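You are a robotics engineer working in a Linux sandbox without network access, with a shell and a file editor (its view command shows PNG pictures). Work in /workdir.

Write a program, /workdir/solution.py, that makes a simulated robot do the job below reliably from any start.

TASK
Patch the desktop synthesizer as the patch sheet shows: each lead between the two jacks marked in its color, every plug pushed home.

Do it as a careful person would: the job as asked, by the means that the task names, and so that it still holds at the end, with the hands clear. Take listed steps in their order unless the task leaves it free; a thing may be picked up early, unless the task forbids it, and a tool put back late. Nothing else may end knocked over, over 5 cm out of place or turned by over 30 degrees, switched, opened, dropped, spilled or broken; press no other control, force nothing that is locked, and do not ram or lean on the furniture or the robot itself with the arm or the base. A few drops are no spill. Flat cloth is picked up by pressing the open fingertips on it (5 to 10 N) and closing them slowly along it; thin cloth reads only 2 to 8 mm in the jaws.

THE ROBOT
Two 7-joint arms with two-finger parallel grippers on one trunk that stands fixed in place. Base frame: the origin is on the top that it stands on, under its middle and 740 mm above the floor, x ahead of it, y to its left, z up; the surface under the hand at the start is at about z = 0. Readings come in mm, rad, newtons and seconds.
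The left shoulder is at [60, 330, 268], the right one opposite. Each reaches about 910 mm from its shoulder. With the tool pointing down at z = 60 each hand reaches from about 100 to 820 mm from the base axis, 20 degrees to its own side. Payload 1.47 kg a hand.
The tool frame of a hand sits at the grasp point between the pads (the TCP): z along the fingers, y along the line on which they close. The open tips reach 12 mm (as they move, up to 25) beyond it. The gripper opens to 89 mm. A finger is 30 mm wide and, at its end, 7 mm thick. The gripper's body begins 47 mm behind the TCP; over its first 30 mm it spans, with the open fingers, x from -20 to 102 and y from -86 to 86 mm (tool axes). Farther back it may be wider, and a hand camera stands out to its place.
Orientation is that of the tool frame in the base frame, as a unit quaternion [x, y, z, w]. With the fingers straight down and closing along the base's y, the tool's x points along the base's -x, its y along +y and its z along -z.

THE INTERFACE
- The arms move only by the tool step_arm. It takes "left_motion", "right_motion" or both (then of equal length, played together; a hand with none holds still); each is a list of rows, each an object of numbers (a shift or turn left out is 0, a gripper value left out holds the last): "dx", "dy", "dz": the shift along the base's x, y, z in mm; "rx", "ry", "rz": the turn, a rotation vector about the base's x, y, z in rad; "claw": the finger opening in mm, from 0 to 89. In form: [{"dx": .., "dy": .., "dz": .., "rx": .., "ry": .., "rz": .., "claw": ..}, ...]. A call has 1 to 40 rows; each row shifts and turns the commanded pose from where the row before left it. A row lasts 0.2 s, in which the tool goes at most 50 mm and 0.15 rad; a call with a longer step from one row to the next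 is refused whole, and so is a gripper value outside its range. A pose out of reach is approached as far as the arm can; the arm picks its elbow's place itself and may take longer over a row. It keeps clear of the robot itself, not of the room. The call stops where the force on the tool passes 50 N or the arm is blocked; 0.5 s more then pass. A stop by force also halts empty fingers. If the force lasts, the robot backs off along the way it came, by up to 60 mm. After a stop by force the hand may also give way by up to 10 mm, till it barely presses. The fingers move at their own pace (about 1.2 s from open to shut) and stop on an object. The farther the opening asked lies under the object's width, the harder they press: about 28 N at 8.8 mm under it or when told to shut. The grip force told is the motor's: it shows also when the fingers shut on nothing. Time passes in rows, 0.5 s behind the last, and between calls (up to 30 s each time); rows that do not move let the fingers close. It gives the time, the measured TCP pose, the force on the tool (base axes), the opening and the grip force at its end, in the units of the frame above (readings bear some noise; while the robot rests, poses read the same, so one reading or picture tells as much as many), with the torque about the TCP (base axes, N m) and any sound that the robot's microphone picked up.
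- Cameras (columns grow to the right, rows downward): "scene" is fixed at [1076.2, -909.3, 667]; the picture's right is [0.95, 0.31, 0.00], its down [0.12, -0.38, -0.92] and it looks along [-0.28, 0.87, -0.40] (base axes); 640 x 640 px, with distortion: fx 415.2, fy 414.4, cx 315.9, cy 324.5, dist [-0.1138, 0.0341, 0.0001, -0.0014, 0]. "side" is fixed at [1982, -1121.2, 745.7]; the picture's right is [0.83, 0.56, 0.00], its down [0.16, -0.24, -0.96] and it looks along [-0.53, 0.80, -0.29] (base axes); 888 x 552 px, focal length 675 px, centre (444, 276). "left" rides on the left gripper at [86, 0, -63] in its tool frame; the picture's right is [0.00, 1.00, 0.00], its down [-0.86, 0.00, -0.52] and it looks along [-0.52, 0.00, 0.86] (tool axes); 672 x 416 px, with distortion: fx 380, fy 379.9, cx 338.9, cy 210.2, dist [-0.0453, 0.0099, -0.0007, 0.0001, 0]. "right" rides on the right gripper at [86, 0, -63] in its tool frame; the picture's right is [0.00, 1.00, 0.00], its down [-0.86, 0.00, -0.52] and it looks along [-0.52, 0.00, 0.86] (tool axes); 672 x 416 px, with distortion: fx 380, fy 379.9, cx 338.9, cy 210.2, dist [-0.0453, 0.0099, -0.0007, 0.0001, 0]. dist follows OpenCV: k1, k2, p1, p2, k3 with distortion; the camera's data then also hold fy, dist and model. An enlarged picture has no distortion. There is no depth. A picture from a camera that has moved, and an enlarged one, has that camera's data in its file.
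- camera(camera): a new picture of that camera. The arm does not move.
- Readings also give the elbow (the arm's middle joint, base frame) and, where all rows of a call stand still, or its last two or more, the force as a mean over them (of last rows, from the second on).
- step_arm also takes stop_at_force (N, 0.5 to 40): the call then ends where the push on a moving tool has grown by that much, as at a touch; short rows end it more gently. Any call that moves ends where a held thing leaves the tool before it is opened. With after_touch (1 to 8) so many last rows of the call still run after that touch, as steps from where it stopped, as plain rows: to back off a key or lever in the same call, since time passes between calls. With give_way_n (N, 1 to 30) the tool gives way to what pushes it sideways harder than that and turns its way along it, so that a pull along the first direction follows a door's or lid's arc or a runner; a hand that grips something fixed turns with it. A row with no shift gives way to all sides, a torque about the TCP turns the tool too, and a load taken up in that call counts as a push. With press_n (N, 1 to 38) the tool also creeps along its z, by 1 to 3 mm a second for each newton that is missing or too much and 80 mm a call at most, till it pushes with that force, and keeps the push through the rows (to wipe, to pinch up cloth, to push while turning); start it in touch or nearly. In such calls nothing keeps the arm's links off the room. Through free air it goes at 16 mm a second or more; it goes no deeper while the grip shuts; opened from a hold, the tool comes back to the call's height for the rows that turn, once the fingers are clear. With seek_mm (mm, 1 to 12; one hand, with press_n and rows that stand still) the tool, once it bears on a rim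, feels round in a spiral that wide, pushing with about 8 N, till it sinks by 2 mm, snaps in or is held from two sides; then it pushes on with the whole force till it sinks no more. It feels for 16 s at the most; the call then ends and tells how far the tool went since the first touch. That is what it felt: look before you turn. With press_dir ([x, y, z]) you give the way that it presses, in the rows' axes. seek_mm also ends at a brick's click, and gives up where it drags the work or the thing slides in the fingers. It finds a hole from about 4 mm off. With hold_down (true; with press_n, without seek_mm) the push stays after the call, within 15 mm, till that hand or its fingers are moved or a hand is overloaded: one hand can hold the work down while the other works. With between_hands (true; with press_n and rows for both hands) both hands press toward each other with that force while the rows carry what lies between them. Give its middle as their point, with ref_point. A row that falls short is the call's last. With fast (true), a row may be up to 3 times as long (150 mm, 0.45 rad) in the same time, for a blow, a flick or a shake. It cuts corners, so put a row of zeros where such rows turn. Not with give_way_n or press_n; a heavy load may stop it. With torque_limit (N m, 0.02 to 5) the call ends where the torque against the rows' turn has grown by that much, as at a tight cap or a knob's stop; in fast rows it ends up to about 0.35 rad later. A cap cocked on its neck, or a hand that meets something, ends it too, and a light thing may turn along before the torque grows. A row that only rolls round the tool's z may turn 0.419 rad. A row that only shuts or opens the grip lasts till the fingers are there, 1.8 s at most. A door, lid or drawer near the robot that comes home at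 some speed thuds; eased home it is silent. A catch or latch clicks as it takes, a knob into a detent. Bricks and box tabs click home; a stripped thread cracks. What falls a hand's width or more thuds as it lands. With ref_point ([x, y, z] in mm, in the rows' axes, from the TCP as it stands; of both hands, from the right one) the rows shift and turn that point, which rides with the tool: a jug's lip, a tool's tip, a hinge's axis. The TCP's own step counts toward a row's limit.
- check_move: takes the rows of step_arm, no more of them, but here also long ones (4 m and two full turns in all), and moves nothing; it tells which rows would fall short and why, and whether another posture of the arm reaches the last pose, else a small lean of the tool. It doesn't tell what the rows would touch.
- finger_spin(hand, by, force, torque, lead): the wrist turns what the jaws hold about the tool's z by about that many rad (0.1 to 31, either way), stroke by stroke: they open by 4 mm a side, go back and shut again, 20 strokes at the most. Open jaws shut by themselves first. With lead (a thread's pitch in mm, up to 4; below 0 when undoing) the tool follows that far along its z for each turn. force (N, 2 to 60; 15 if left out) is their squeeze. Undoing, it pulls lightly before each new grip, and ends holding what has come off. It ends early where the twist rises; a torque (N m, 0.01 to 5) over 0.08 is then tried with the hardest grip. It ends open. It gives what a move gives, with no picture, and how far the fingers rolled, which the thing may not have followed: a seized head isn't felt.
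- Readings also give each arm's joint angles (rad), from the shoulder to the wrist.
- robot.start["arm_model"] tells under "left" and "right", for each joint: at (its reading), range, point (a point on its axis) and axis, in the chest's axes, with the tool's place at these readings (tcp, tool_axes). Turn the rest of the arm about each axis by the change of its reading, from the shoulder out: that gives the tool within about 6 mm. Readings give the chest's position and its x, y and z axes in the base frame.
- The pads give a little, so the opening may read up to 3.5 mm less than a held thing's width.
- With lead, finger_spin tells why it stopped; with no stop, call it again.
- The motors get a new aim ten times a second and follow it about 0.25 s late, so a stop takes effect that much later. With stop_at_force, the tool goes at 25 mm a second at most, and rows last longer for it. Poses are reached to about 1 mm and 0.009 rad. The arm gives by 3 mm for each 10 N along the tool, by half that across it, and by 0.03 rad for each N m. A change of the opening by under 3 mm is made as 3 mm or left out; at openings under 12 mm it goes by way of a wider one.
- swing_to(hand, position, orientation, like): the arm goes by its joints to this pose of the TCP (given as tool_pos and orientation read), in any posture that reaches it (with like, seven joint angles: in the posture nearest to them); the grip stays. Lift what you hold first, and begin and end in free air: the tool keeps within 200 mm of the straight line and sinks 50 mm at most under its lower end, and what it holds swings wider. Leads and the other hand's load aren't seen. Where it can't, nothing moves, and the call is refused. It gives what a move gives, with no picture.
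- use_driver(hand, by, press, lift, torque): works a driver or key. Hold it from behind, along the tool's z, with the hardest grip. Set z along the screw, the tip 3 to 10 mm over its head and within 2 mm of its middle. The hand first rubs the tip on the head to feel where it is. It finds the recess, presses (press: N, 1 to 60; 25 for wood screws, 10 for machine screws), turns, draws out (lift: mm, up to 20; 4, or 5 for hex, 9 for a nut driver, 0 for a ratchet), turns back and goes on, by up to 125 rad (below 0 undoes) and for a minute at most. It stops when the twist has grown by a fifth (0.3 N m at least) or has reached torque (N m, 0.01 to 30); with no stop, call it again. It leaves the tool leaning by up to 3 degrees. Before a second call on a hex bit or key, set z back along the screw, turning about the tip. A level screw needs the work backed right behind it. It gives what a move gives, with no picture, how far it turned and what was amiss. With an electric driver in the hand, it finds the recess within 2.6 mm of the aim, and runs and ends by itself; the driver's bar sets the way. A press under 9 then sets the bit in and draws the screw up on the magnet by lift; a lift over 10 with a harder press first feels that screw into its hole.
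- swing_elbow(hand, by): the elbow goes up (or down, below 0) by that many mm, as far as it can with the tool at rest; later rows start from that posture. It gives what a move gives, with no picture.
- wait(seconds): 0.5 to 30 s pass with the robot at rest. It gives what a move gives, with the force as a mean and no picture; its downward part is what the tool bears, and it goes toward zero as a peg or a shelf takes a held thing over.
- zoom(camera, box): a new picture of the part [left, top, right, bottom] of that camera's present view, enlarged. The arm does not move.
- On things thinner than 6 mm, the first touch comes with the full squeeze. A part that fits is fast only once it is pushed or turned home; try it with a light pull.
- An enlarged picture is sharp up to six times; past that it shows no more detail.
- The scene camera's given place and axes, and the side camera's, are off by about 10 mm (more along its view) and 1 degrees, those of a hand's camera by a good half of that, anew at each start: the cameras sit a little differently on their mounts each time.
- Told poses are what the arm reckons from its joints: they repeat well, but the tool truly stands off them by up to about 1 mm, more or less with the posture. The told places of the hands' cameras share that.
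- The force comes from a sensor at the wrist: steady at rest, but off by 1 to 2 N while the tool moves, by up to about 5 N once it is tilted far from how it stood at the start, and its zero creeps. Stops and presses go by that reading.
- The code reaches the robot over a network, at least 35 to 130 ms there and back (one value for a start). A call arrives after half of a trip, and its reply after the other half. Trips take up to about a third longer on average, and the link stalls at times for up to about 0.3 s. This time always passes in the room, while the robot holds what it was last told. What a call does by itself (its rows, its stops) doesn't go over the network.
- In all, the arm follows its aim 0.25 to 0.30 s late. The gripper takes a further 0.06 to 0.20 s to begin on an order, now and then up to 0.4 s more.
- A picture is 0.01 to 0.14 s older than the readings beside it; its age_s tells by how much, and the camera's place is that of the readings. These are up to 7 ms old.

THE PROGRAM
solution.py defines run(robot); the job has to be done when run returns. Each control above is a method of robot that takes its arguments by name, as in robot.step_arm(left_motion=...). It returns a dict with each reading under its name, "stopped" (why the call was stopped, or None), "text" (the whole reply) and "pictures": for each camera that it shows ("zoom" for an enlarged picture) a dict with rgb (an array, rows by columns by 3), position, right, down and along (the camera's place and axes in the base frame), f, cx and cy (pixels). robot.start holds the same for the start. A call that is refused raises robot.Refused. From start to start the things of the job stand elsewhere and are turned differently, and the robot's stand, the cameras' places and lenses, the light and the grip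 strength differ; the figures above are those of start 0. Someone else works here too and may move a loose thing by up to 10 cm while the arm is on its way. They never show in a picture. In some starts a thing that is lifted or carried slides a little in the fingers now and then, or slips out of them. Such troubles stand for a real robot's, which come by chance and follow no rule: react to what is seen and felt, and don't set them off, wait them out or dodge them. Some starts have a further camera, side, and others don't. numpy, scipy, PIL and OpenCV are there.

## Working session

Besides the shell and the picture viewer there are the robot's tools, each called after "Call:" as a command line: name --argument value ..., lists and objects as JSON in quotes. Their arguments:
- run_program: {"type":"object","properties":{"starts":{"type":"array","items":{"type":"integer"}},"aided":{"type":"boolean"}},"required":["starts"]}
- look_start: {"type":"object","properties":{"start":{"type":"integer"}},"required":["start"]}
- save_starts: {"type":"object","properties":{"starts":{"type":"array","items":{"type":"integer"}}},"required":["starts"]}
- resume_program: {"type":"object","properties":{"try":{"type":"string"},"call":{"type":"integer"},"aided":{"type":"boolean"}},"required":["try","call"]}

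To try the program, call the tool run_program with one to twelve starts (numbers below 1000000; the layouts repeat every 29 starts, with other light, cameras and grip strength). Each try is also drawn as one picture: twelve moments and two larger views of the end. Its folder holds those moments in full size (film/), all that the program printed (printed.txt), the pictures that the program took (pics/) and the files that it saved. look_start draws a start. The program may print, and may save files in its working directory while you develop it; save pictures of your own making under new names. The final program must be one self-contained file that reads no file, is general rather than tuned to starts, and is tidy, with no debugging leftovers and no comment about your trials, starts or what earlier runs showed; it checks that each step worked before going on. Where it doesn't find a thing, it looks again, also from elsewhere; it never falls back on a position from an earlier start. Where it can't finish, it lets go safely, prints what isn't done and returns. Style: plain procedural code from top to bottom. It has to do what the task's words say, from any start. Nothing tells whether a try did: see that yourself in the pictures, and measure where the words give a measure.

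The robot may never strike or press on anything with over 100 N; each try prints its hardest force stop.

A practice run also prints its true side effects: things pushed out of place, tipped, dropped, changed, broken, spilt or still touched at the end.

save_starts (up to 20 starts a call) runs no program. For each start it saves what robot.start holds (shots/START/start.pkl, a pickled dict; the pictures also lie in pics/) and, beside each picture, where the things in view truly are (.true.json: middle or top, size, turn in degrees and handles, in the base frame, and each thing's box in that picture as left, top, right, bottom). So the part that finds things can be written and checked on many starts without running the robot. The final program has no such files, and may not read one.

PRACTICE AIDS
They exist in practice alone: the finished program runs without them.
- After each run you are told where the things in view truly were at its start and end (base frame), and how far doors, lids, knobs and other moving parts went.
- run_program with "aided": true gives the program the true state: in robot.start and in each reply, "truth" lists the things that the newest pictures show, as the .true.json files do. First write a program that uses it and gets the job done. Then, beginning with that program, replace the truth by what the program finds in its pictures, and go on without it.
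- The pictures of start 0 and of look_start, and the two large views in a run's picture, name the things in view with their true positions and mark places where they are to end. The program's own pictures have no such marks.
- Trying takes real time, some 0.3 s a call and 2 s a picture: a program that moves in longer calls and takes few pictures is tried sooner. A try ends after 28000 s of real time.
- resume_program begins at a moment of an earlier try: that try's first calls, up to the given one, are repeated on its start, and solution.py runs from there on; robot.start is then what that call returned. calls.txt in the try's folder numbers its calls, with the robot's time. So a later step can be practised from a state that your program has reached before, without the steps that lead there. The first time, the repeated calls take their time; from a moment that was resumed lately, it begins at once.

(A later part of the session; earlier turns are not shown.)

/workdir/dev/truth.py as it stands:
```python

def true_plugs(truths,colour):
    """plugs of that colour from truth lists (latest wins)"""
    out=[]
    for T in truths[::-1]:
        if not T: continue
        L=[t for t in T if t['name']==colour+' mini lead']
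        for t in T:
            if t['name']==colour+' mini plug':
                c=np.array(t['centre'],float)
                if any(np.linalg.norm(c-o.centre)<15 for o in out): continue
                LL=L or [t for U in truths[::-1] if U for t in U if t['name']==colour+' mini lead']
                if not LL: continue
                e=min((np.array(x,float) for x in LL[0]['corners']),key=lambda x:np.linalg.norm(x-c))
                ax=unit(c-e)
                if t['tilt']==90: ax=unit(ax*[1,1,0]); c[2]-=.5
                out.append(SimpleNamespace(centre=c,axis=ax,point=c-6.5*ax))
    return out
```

```bash
cd /workdir && ls -la . src dev && wc -l src/*.py && cat b.sh d.sh
```

```text
.:
total 144
drwxr-xr-x  9 agent agent  4096 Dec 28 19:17 .
drwxr-xr-x 22 root  root   4096 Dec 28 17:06 ..
-rwxr-xr-x  1 agent agent   122 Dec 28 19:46 b.sh
-rwxr-xr-x  1 agent agent   150 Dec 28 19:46 d.sh
drwxr-xr-x  2 agent agent  4096 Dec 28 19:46 dev
-rw-r--r--  1 agent agent   443 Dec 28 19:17 hv.py
-rwxr-xr-x  1 agent agent   113 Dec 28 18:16 l.sh
-rw-r--r--  1 agent agent   890 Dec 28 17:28 mont.py
-rwxr-xr-x  1 agent agent   188 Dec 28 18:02 p.sh
drwxr-xr-x  2 agent agent  4096 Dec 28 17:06 pics
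drwxr-xr-x 49 agent agent  4096 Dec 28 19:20 runs
drwxr-xr-x 31 agent agent  4096 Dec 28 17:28 shots
-rw-r--r--  1 agent agent 81194 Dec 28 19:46 solution.py
drwxr-xr-x  2 agent agent  4096 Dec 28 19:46 src
drwxr-xr-x  3 agent agent  4096 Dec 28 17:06 start0
drwxr-xr-x  3 agent agent  4096 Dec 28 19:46 tmp
-rw-r--r--  1 agent agent   479 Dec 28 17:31 v.py

dev:
total 112
drwxr-xr-x 2 agent agent 4096 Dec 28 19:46 .
drwxr-xr-x 9 agent agent 4096 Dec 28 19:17 ..
-rw-r--r-- 1 agent agent  860 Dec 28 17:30 e1.py
-rw-r--r-- 1 agent agent 1234 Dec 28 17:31 e2.py
-rw-r--r-- 1 agent agent 1277 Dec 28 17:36 e3.py
-rw-r--r-- 1 agent agent 1227 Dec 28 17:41 e4.py
-rw-r--r-- 1 agent agent 1004 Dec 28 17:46 e5.py
-rw-r--r-- 1 agent agent  973 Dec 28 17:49 e6.py
-rw-r--r-- 1 agent agent 2002 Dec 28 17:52 e7.py
-rw-r--r-- 1 agent agent 2038 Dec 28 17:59 e8.py
-rw-r--r-- 1 agent agent 1213 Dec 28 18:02 e9.py
-rw-r--r-- 1 agent agent  328 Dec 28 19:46 few.py
-rw-r--r-- 1 agent agent 1527 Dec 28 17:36 kin.py
-rw-r--r-- 1 agent agent 3392 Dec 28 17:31 lib0.py
-rw-r--r-- 1 agent agent 4097 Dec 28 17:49 lib1.py
-rw-r--r-- 1 agent agent  197 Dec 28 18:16 log.py
-rw-r--r-- 1 agent agent 4032 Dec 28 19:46 notes.py
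-rw-r--r-- 1 agent agent   47 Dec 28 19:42 nul.py
-rw-r--r-- 1 agent agent  681 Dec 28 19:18 quick.py
-rw-r--r-- 1 agent agent  748 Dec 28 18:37 rec.py
-rw-r--r-- 1 agent agent 2225 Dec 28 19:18 t_aid.py
-rw-r--r-- 1 agent agent  331 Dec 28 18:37 t_all.py
-rw-r--r-- 1 agent agent 1329 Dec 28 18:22 t_cal.py
-rw-r--r-- 1 agent agent  587 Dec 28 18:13 t_survey.py
-rw-r--r-- 1 agent agent  749 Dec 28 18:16 t_sw.py
-rw-r--r-- 1 agent agent  831 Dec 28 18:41 truth.py
-rw-r--r-- 1 agent agent 2968 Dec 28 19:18 x1.py

src:
total 108
drwxr-xr-x 2 agent agent  4096 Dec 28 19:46 .
drwxr-xr-x 9 agent agent  4096 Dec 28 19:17 ..
-rw-r--r-- 1 agent agent  5601 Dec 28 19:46 a_head.py
-rw-r--r-- 1 agent agent  7542 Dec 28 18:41 b_arm.py
-rw-r--r-- 1 agent agent  5041 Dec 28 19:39 c_move.py
-rw-r--r-- 1 agent agent  3727 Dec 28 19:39 d_cam.py
-rw-r--r-- 1 agent agent  5883 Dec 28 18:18 e_synth.py
-rw-r--r-- 1 agent agent  3727 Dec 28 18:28 f_sheet.py
-rw-r--r-- 1 agent agent  3390 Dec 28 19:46 g_survey.py
-rw-r--r-- 1 agent agent 10945 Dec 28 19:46 h_plug.py
-rw-r--r-- 1 agent agent 18161 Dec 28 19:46 i_plan.py
-rw-r--r-- 1 agent agent 10174 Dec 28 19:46 j_handle.py
-rw-r--r-- 1 agent agent  7969 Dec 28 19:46 k_run.py
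-rw-r--r-- 1 agent agent   303 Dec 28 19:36 setup_dev.py
  125 src/a_head.py
  145 src/b_arm.py
  133 src/c_move.py
   84 src/d_cam.py
  118 src/e_synth.py
   74 src/f_sheet.py
   81 src/g_survey.py
  196 src/h_plug.py
  342 src/i_plan.py
  228 src/j_handle.py
  173 src/k_run.py
    9 src/setup_dev.py
 1708 total
#!/bin/sh
cd /workdir; cat src/[a-k]_*.py | grep -v '^ *note[a-z_]*(' > tmp/final.py; cat tmp/final.py "$@" > solution.py
#!/bin/sh
cd /workdir; cat src/[a-k]_*.py dev/truth.py dev/notes.py "$@" > solution.py; python3 -c "import ast;ast.parse(open('solution.py').read())"
```

```bash
cd /workdir && cat src/a_head.py src/b_arm.py src/c_move.py src/d_cam.py
```

```text
"""Patch the desktop synthesizer as its patch sheet shows.

Lengths are in mm.  The synthesizer's frame has u along the modules and v toward its back.
"""
from types import SimpleNamespace

import cv2
import numpy as np
from scipy.optimize import least_squares, linear_sum_assignment
from scipy.spatial.transform import Rotation

HANDS = ("left", "right")
UP = np.array([0.0, 0.0, 1.0])

# The synthesizer: eight modules side by side, with their jacks as (name, u, v).
MODULES = [("CLOCK", "HALF", None, "OUT"), ("STEPS", "CLOCK", "GATE", "PITCH"),
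           ("VOICE", "PITCH", "PULSE", "RAMP"), ("SHAPER", "GATE", None, "OUT"),
           ("FILTER", "IN", "SWEEP", "OUT"), ("AMP", "IN", "LEVEL", "OUT"),
           ("WOBBLE", "RATE", None, "OUT"), ("DELAY", "IN", None, "OUT")]
MODULE_RGB = np.array([(215, 210, 205), (30, 30, 32), (205, 170, 100), (215, 210, 205),
                       (135, 30, 30), (30, 30, 32), (30, 110, 120), (160, 180, 200)], float)
JACK_SLOTS = [(module, row) for module in range(8) for row in range(3) if MODULES[module][row + 1]]
JACK_NAMES = [MODULES[module][0] + " " + MODULES[module][row + 1] for module, row in JACK_SLOTS]
JACKS = np.array([(-200 + 54 * module + 22 * (row == 1), 8 - 32 * row, 0) for module, row in JACK_SLOTS], float)
SYNTH_HALF = np.array([225.0, 80.0])
PANEL_HEIGHT = 50.0

# The sheet on its easel, and where on its face the panel is drawn.
SHEET_HALF_WIDTH, SHEET_DEPTH, SHEET_HEIGHT = 210.0, 156.0, 265.0
SHEET_LEAN = np.radians(60)
DRAWING_SCALE, DRAWING_MIDDLE = 0.921, 211.0

# The colours of dots and leads, as shares of the paper's white.
COLOURS = dict(red=(0.75, 0.13, 0.07), orange=(0.95, 0.49, 0.06), yellow=(0.98, 0.87, 0.07),
               green=(0.18, 0.70, 0.24), blue=(0.14, 0.38, 0.90), purple=(0.48, 0.20, 0.72),
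               pink=(0.95, 0.49, 0.72), white=(1.0, 1.0, 1.0))
UNMARKED = (0.13, 0.12, 0.10)
BACKGROUNDS = [(0.79, 0.67, 0.50), (0.79, 0.62, 0.38), (0.28, 0.28, 0.29), (0.1, 0.1, 0.1)]  # wood, its shade, felt, black

# A lead: a cable between two plugs.  A plug's point is where it is gripped, its axis points to its tip.
CABLE_LENGTH = 250.0
BARREL_RADIUS, PIN_LENGTH, POINT_TO_TIP, POINT_TO_CABLE = 5.5, 14.0, 27.0, 22.0
GRIP_POINT = np.array([-6.6, 0.0, 24.4])  # in the tool frame
PICK_LEAN, UPRIGHT_TILT = np.radians(30), np.radians(20)
LOOSE_END_REACH, LOOSE_END_DIP = 215.0, np.radians(16)  # how the other plug lies when one is seated

# An arm as capsules (link, from, to, radius), for the right arm upright, from its shoulder.
ARM_CAPSULES = [
    (0, (0, 0, -268), (0, 0, -240), 62), (0, (0, 0, -215), (0, 0, -110), 52), (1, (0, 0, -75), (0, 0, -35), 50),
    (1, (0, -18, 0), (0, 70, 0), 52), (2, (0, 72, 35), (0, 72, 100), 54), (2, (0, 35, 107), (0, -10, 115), 52),
    (3, (0, 0, 155), (0, 0, 200), 48), (3, (17, 0, 231), (35, 0, 262), 48), (3, (52, 25, 293), (52, -70, 293), 48),
    (4, (33, -78, 318), (-25, -78, 395), 46), (4, (-25, -39, 402), (-25, 0, 410), 46),
    (5, (-25, 0, 445), (-25, 0, 510), 45), (5, (-25, -35, 540), (-25, -70, 590), 38),
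    (6, (-25, -65, 635), (-25, 35, 635), 42), (6, (-63, 0, 635), (-101, 0, 615), 42),
    (6, (-101, 0, 650), (-101, 0, 730), 44)]
# A nearly shut gripper with its camera, as spheres (x, y, z, radius) in the tool frame.
FINGER_SPHERES = [(x, y, z, 7.5) for x in (-7.5, 7.5) for y in (-11, 11) for z in (16, 3, -10)]
GRIPPER_SPHERES = [(0, -18, -28, 17), (0, 18, -28, 17), (0, -22, -64, 26), (0, 22, -64, 26), (0, -18, -95, 32),
                   (0, 18, -95, 32), (0, 0, -130, 44), (-44, 0, -98, 26), (89, 0, -79, 22), (60, 0, -102, 13)]
MAST_SPHERES = [(0, 0, 30, 48)] + [(-105 * k / 22, 0, 35 * k, 26) for k in range(2, 22)] + [(-105, 0, 770, 65)]
LINK_MARGIN, GRIPPER_MARGIN = 14.0, 4.0
CLUTTER_HEIGHT = 98.0
ARCH_HEIGHT, HOVER_HEIGHT = 190.0, 215.0
PARKED = np.array([0.8, -0.1, -1.7, 1.7, 0.1, 1.44, 0.0])  # high up and out to the arm's own side

SEARCH_PLACES = [(-300, -70), (300, -70), (0, -170), (0, 0), (-300, -280), (300, -280), (-450, 60), (450, 60)]  # u, v
READY_OPENING, LIGHT_GRIP = 24.0, 10.25

S = SimpleNamespace()  # what the program knows so far


class Setback(Exception):
    """A step did not work."""


# ---------------------------------------------------------------- geometry

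def unit(v):
    return v / (np.linalg.norm(v, axis=-1, keepdims=True) + 1e-12)


def turn(vector):
    return Rotation.from_rotvec(vector).as_matrix()


def heading(yaw):
    return np.array([np.cos(yaw), np.sin(yaw), 0.0])


def yaw_of(v):
    return float(np.arctan2(v[1], v[0]))


def wrap(angle):
    return (angle + np.pi) % (2 * np.pi) - np.pi


def frame(origin, yaw):
    return SimpleNamespace(origin=np.array(origin, float), yaw=yaw, axes=turn(UP * yaw))


def to_base(f, points):
    return np.asarray(points, float) @ f.axes.T + f.origin


def to_frame(f, points):
    return (np.asarray(points, float) - f.origin) @ f.axes


def tool_axes(yaw, lean):
    """Fingers down, camera toward yaw; a positive lean points the fingers toward the camera's side."""
    return turn(UP * yaw) @ turn([0, -lean, 0]) @ np.diag([1.0, -1.0, -1.0])


def between(start, end, step=20.0, step_angle=0.08):
    """Poses (position, axes) in even steps from start (left out) to end."""
    shift = end[0] - start[0]
    spin = Rotation.from_matrix(end[1] @ start[1].T).as_rotvec()
    n = int(max(1, np.ceil(np.linalg.norm(shift) / step), np.ceil(np.linalg.norm(spin) / step_angle)))
    return [(start[0] + shift * k / n, turn(spin * k / n) @ start[1]) for k in range(1, n + 1)]


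def shifted(pose, shift):
    return pose[0] + shift, pose[1]


# ---------------------------------------------------------------- arm model

def make_arm(start, hand):
    """The arm's joint axes and its covering spheres, for all joints at zero."""
    model = start["arm_model"][hand]
    chest_axes, chest = np.array(start["chest axes"], float), np.array(start["chest position"], float)
    arm = SimpleNamespace(hand=hand, limits=np.array(model["range"]),
                          points=np.array(model["point"]) @ chest_axes + chest,
                          axes=unit(np.array(model["axis"]) @ chest_axes))
    turns, shifts = link_frames(arm, -np.array(model["at"]))
    turns, shifts = turns[0], shifts[0]
    arm.points = np.einsum("kij,kj->ki", turns[:7], arm.points) + shifts[:7]
    arm.axes = np.einsum("kij,kj->ki", turns[:7], arm.axes)
    arm.tcp = turns[7] @ (np.array(model["tcp"]) @ chest_axes + chest) + shifts[7]
    arm.tool = Rotation.from_matrix(turns[7] @ (np.array(model["tool_axes"]) @ chest_axes).T).as_matrix()
    mirror = np.array([1, 1 if hand == "right" else -1, 1])
    spheres = []
    for link, a, b, radius in ARM_CAPSULES:
        count = int(np.ceil(np.linalg.norm(np.subtract(b, a)) / 40)) + 1
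        margin = LINK_MARGIN if link > 2 else GRIPPER_MARGIN
        spheres += [(link, *(arm.points[0] + mirror * p), radius, margin) for p in np.linspace(a, b, count)]
    for group, margin in ((GRIPPER_SPHERES, GRIPPER_MARGIN), (FINGER_SPHERES, 0)):
        spheres += [(7, *(arm.tcp + arm.tool @ s[:3]), s[3], margin) for s in group]
    spheres = np.array(spheres)
    arm.link, arm.centres = spheres[:, 0].astype(int), spheres[:, 1:4]
    arm.radius, arm.padded = spheres[:, 4], spheres[:, 4] + spheres[:, 5]
    arm.moving = (arm.link > 1) | (np.linalg.norm((arm.centres - arm.points[0])[:, :2], axis=1) > 30)
    return arm


def link_frames(arm, q):
    """Turns and shifts of the base and the seven links, for each row of joint angles."""
    q = np.atleast_2d(q)
    cross = np.cross(np.eye(3), arm.axes[:, None])
    joint = (np.eye(3) + np.sin(q)[..., None, None] * cross + (1 - np.cos(q))[..., None, None] * (cross @ cross))
    turns, shifts = np.empty((len(q), 8, 3, 3)), np.zeros((len(q), 8, 3))
    turns[:, 0] = np.eye(3)
    for k in range(7):
        turns[:, k + 1] = turns[:, k] @ joint[:, k]
        shifts[:, k + 1] = shifts[:, k] + (turns[:, k] - turns[:, k + 1]) @ arm.points[k]
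    return turns, shifts


def tool_pose(arm, q):
    turns, shifts = link_frames(arm, q)
    return turns[0, 7] @ arm.tcp + shifts[0, 7], turns[0, 7] @ arm.tool


def solve_joints(arm, q, pose, rounds):
    """Least joint motion from each row of q to the pose; also tells which rows got there."""
    q = np.array(np.atleast_2d(q), float)
    for left in range(rounds, -1, -1):
        turns, shifts = link_frames(arm, q)
        tcp = turns[:, 7] @ arm.tcp + shifts[:, 7]
        spin = Rotation.from_matrix(pose[1] @ (turns[:, 7] @ arm.tool).transpose(0, 2, 1)).as_rotvec()
        error = np.c_[(pose[0] - tcp) / 300, spin]
        if left == 0 or np.abs(error).max() < 1e-3:
            return q, np.abs(error).max(1) < 4e-3
        axes = np.einsum("nkij,kj->nki", turns[:, :7], arm.axes)
        points = np.einsum("nkij,kj->nki", turns[:, :7], arm.points) + shifts[:, :7]
        jacobian = np.concatenate([np.cross(axes, tcp[:, None] - points) / 300, axes], 2)
        gram = jacobian.transpose(0, 2, 1) @ jacobian + 1e-4 * np.eye(6)
        step = (jacobian @ np.linalg.solve(gram, error[..., None]))[..., 0]
        step *= np.minimum(1, 0.35 / (np.abs(step).max(1, keepdims=True) + 1e-9))
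        q = np.clip(q + step, arm.limits[:, 0], arm.limits[:, 1])


def sphere_centres(arm, q):
    turns, shifts = link_frames(arm, q)
    return np.einsum("nkij,kj->nki", turns[:, arm.link], arm.centres) + shifts[:, arm.link]


def pair_distances(a, b):
    squares = (a ** 2).sum(-1)[..., :, None] + (b ** 2).sum(-1)[..., None, :] - 2 * a @ np.swapaxes(b, -1, -2)
    return np.sqrt(np.maximum(squares, 0))


def box_distance(points, low, high):
    outside = np.maximum(np.array(low) - points, points - np.array(high))
    return np.linalg.norm(np.maximum(outside, 0), axis=-1) + np.minimum(outside.max(-1), 0)


def sheet_distance(points):
    p = to_frame(S.sheet, points)
    face = p[..., 2] * np.cos(SHEET_LEAN) - p[..., 1] * np.sin(SHEET_LEAN)
    return np.maximum(face, box_distance(p, (-SHEET_HALF_WIDTH, -4, -50),
                                         (SHEET_HALF_WIDTH, SHEET_DEPTH, SHEET_HEIGHT))) - 6


def room_at(points):
    """Distance from points to the nearest thing that stands on the table."""
    posts = np.array(MAST_SPHERES, float)
    room = (pair_distances(points, posts[:, :3]) - posts[:, 3]).min(-1)
    if S.synth is not None:
        p = to_frame(S.synth, points)
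        room = np.minimum(room, box_distance(p, (*-SYNTH_HALF, -99), (*SYNTH_HALF, 0)))
        room = np.minimum(room, box_distance(p, (-SYNTH_HALF[0], 32, -99), (SYNTH_HALF[0], 52, 13)))
        for jack in S.seated:
            room = np.minimum(room, box_distance(p, JACKS[jack], JACKS[jack] + 32 * UP) - 6.5)
    return room if S.sheet is None else np.minimum(room, sheet_distance(points))


def clearance(arm, q, other=None, floor=0.0):
    """Room left round the arm in each posture, with the other arm as it stands or in the posture given."""
    centres = sphere_centres(arm, q)[:, arm.moving]
    link, radius = arm.link[arm.moving], arm.radius[arm.moving]
    lowest = np.select([link == 7, link > 2], [floor, max(floor, CLUTTER_HEIGHT)], 0)
    room = np.minimum(centres[..., 2] - lowest, room_at(centres))
    other_arm = S.arms[other_hand(arm.hand)]
    others = sphere_centres(other_arm, joints(other_arm.hand) if other is None else other)[0]
    room = np.minimum(room, (pair_distances(centres, others) - other_arm.radius - 10).min(-1))
    far = link >= 5
    column = pair_distances(centres[:, far], arm.centres[~arm.moving]) - arm.radius[~arm.moving]
    room[:, far] = np.minimum(room[:, far], column.min(-1) - 8)
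    for outer, inner in ((far, link <= 2), (link == 7, (link == 3) | (link == 4))):
        own = pair_distances(centres[:, outer], centres[:, inner]) - radius[inner]
        room[:, outer] = np.minimum(room[:, outer], own.min(-1) - 8)
    return (room - arm.padded[arm.moving]).min(1)


def limit_margin(arm, q):
    return np.minimum(q - arm.limits[:, 0], arm.limits[:, 1] - q).min(-1)


def postures(arm, pose, other=None, floor=0.0, count=48, least_bend=0.2):
    """Clear, elbow-up postures that reach the pose, the roomiest first."""
    seeds = np.random.default_rng(0).uniform([-1.3, -0.6, -1.3, 0.9, -0.8, 0.5, -2.9],
                                             [1.3, 1.0, 1.3, 2.7, 0.8, 2.0, 2.9], (count, 7))
    seeds[:, 0] += yaw_of(pose[0] - arm.points[0]) * np.sign(arm.axes[0, 2])
    q, reached = solve_joints(arm, seeds, pose, 30)
    q = q[reached & (limit_margin(arm, q) > 0.12) & (q[:, 5] > least_bend)]
    if len(q):
        q = q[clearance(arm, q, other, floor) > 0]
    return q[np.argsort(awkwardness(arm, q))] if len(q) else q


def awkwardness(arm, q):
    """Grows as the elbow hangs, the shoulder turns to the front, or a joint nears a limit or a singular pose."""
    turns, shifts = link_frames(arm, q)
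    elbow = turns[:, 3] @ arm.points[3] + shifts[:, 3]
    return (np.maximum(0, 0.7 - limit_margin(arm, q)) * 2 + (560 - elbow[:, 2]) / 300
            + np.maximum(0, 0.6 - np.abs(q[:, 5])) * 2 + 0.1 * q[:, 4] ** 2 + 0.03 * q[:, 2] ** 2
            + np.maximum(0, 0.3 - q[:, 0]) * 0.5)


# ---------------------------------------------------------------- moving

def other_hand(hand):
    return HANDS[hand == "left"]


def joints(hand):
    return np.array(S.reading[hand + "_joint angles"], float)


def pose_now(hand):
    return (np.array(S.reading[hand + "_tool_pos"], float),
            Rotation.from_quat(S.reading[hand + "_orientation"]).as_matrix())


def force_now(hand):
    return np.array(S.reading[hand + "_wrist_force"], float)


def command(name, **arguments):
    S.reading = getattr(S.robot, name)(**arguments)
    return S.reading


def step_rows(hand, rows, **options):
    """Play rows; tells why they were stopped, or None."""
    for first in range(0, len(rows), 40):
        if command("step_arm", **{hand + "_motion": rows[first:first + 40]}, **options)["stopped"]:
            return S.reading["stopped"]
    return None


def set_grip(hand, opening):
    step_rows(hand, [{"claw": float(opening)}])


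def glide(hand, poses, step=25.0, **options):
    """Move the tool along straight lines through the poses; tells why it was stopped, or None."""
    path = [pose_now(hand)]
    for pose in poses:
        path += between(path[-1], pose, step, min(0.12, step / 150))
    rows = []
    for a, b in zip(path, path[1:]):
        values = np.r_[b[0] - a[0], Rotation.from_matrix(b[1] @ a[1].T).as_rotvec()]
        rows.append(dict(zip(("dx", "dy", "dz", "rx", "ry", "rz"), values.tolist())))
    return step_rows(hand, rows, **options)


def find_route(arm, start, goal, floor, seed):
    """Joint postures from start to goal with clear straight moves between them (two random trees)."""
    ends = clearance(arm, [start, goal], floor=floor)
    least = min(0.0, ends.min() - 3)

    def clear(a, b):
        count = int(np.abs(b - a).max() / 0.04) + 2
        return clearance(arm, np.linspace(a, b, count), floor=floor).min() >= least

    if clear(start, goal):
        return [goal]
    random = np.random.default_rng(seed)
    low = np.maximum(np.minimum(start, goal) - 1.0, arm.limits[:, 0] + 0.1)
    high = np.minimum(np.maximum(start, goal) + 1.0, arm.limits[:, 1] - 0.1)
    trees = [[[start]], [[goal]]]
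    for attempt in range(500):
        grown, met = trees[attempt % 2], trees[1 - attempt % 2]
        aim = random.uniform(low, high)
        branch = min(grown, key=lambda b: np.linalg.norm(b[-1] - aim))
        node = branch[-1] + (aim - branch[-1]) * min(1, 0.7 / np.linalg.norm(aim - branch[-1]))
        if not clear(branch[-1], node):
            continue
        grown.append(branch + [node])
        facing = min(met, key=lambda b: np.linalg.norm(b[-1] - node))
        if clear(node, facing[-1]):
            route = (grown[-1] + facing[::-1])[::1 - 2 * (attempt % 2)]
            short, at = [], 0
            while at < len(route) - 1:
                at = next(k for k in range(len(route) - 1, at, -1) if k == at + 1 or clear(route[at], route[k]))
                short.append(route[at])
            return short
    return None


def swing(hand, goal, halvings=2):
    """One straight move of the joints, in pieces short enough for swing_to."""
    arm, start = S.arms[hand], joints(hand)
    pieces = int(np.ceil((np.abs(goal - start) / [0.35, 0.28, 0.4, 0.35, 0.5, 0.4, 0.7]).max()))
    for q in np.linspace(start, goal, pieces + 1)[1:]:
        position, axes = tool_pose(arm, q)
        try:
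            command("swing_to", hand=hand, position=position.tolist(),
                    orientation=Rotation.from_matrix(axes).as_quat().tolist(), like=q.tolist())
        except S.robot.Refused as refusal:
            note("refused", refusal, joints(hand), q)
            if halvings == 0:
                glide(hand, [(position, axes)])
            else:
                swing(hand, (joints(hand) + q) / 2, halvings - 1)
                swing(hand, q, halvings - 1)
        if S.reading["stopped"]:
            raise Setback("a swing was stopped: " + S.reading["stopped"])


def travel(hand, goal, floor=None):
    """Take the empty hand through free air to a posture."""
    for seed in range(3):
        route = find_route(S.arms[hand], joints(hand), goal, floor or S.free_height, seed)
        if route is None:
            continue
        try:
            for q in route:
                swing(hand, q)
            if np.abs(joints(hand) - goal).max() < 0.35:
                return
        except Setback as setback:
            print("Trying another way:", setback)
    raise Setback("no free way for the %s arm" % hand)


def travel_to_pose(hand, pose, floor=None):
    """Take the empty hand to a pose in a comfortable posture near its present one; tells whether there is one."""
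    arm = S.arms[hand]
    options = postures(arm, pose, floor=floor or S.free_height)
    if len(options):
        cost = awkwardness(arm, options) + 0.25 * np.linalg.norm(options - joints(hand), axis=1)
        travel(hand, options[cost.argmin()], floor)
    return len(options) > 0


def park(hand):
    if np.abs(joints(hand) - PARKED).max() > 0.35:
        travel(hand, PARKED)


# ---------------------------------------------------------------- cameras

CAMERA_IN_TOOL = np.array([86.0, 0.0, -63.0])
CAMERA_TILT = np.radians(31.1)


def make_view(hand, picture):
    """A picture without distortion, with the camera's told place."""
    rgb, f, centre = picture["rgb"], picture["f"], np.array([picture["cx"], picture["cy"]])
    if "dist" in picture:
        told = np.array([[f, 0, centre[0]], [0, picture["fy"], centre[1]], [0, 0, 1]])
        square = np.array([[f, 0, centre[0]], [0, f, centre[1]], [0, 0, 1]])
        rgb = cv2.undistort(rgb, told, np.array(picture["dist"], float), None, square)
    axes = Rotation.from_matrix(np.c_[picture["right"], picture["down"], picture["along"]]).as_matrix()
    return SimpleNamespace(hand=hand, rgb=rgb, f=f, centre=centre, told=(np.array(picture["position"], float), axes),
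                           tool=pose_now(hand))


def camera_pose(view, mount=None):
    """The camera's place, corrected by how it truly sits on its mount."""
    mount = S.mount[view.hand] if mount is None else mount
    position, axes = view.told
    return position + axes @ mount[:3], axes @ turn(mount[3:])


def project(view, points, mount=None):
    position, axes = camera_pose(view, mount)
    d = (np.asarray(points, float) - position) @ axes
    return view.centre + view.f * d[..., :2] / np.maximum(d[..., 2:], 1e-3)


def ray(view, pixel):
    position, axes = camera_pose(view)
    return position, unit(axes @ np.r_[(np.asarray(pixel) - view.centre) / view.f, 1])


def in_picture(view, points, border=0):
    pixels = project(view, points)
    return ((pixels >= border) & (pixels <= np.array(view.rgb.shape[1::-1]) - 1 - border)).all(-1)


def sample(view, points, image=None):
    """The picture's values at a grid of points in space."""
    pixels = np.clip(project(view, points), -9999, 9999).astype(np.float32)
    return cv2.remap(view.rgb if image is None else image, pixels[..., 0], pixels[..., 1], cv2.INTER_LINEAR,
                     borderMode=cv2.BORDER_REPLICATE)


def grid(origin, across, along, half_across, half_along, pitch):
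    """Points on a plane: columns run along 'across', rows along 'along'."""
    a = np.arange(-round(half_across / pitch), round(half_across / pitch) + 1) * pitch
    b = np.arange(-round(half_along / pitch), round(half_along / pitch) + 1) * pitch
    return origin + a[None, :, None] * across + b[:, None, None] * along


def look(hand):
    command("wait", seconds=0.5)
    view = make_view(hand, S.robot.camera(camera=hand)["pictures"][hand])
    S.lens[hand] = (view.f, view.centre, view.rgb.shape)
    return view


def look_closer(hand, points, border=12):
    """An enlarged picture of the part of the view that holds the points."""
    command("wait", seconds=0.5)
    f, centre, shape = S.lens[hand]
    position, axes = pose_now(hand)
    c, s = np.cos(CAMERA_TILT), np.sin(CAMERA_TILT)
    view = SimpleNamespace(hand=hand, f=f, centre=centre,
                           told=(position + axes @ CAMERA_IN_TOOL, axes @ [[0, -c, -s], [1, 0, 0], [0, -s, c]]))
    pixels, size = project(view, points), np.array(shape[1::-1])
    low = np.clip(pixels.min(0) - border, 0, size - 60)
    high = np.clip(pixels.max(0) + border, low + 60, size)
    box = [int(x) for x in (*low, *high)]
    return make_view(hand, S.robot.zoom(camera=hand, box=box)["pictures"]["zoom"])


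def viewpoint(target, yaw, slant, distance):
    """Tool pose whose camera stands toward yaw from the target and looks at it, slant away from straight down."""
    axes = tool_axes(yaw, CAMERA_TILT - slant)
    camera = target + distance * (np.sin(slant) * heading(yaw) + np.cos(slant) * UP)
    return camera - axes @ CAMERA_IN_TOOL, axes
```

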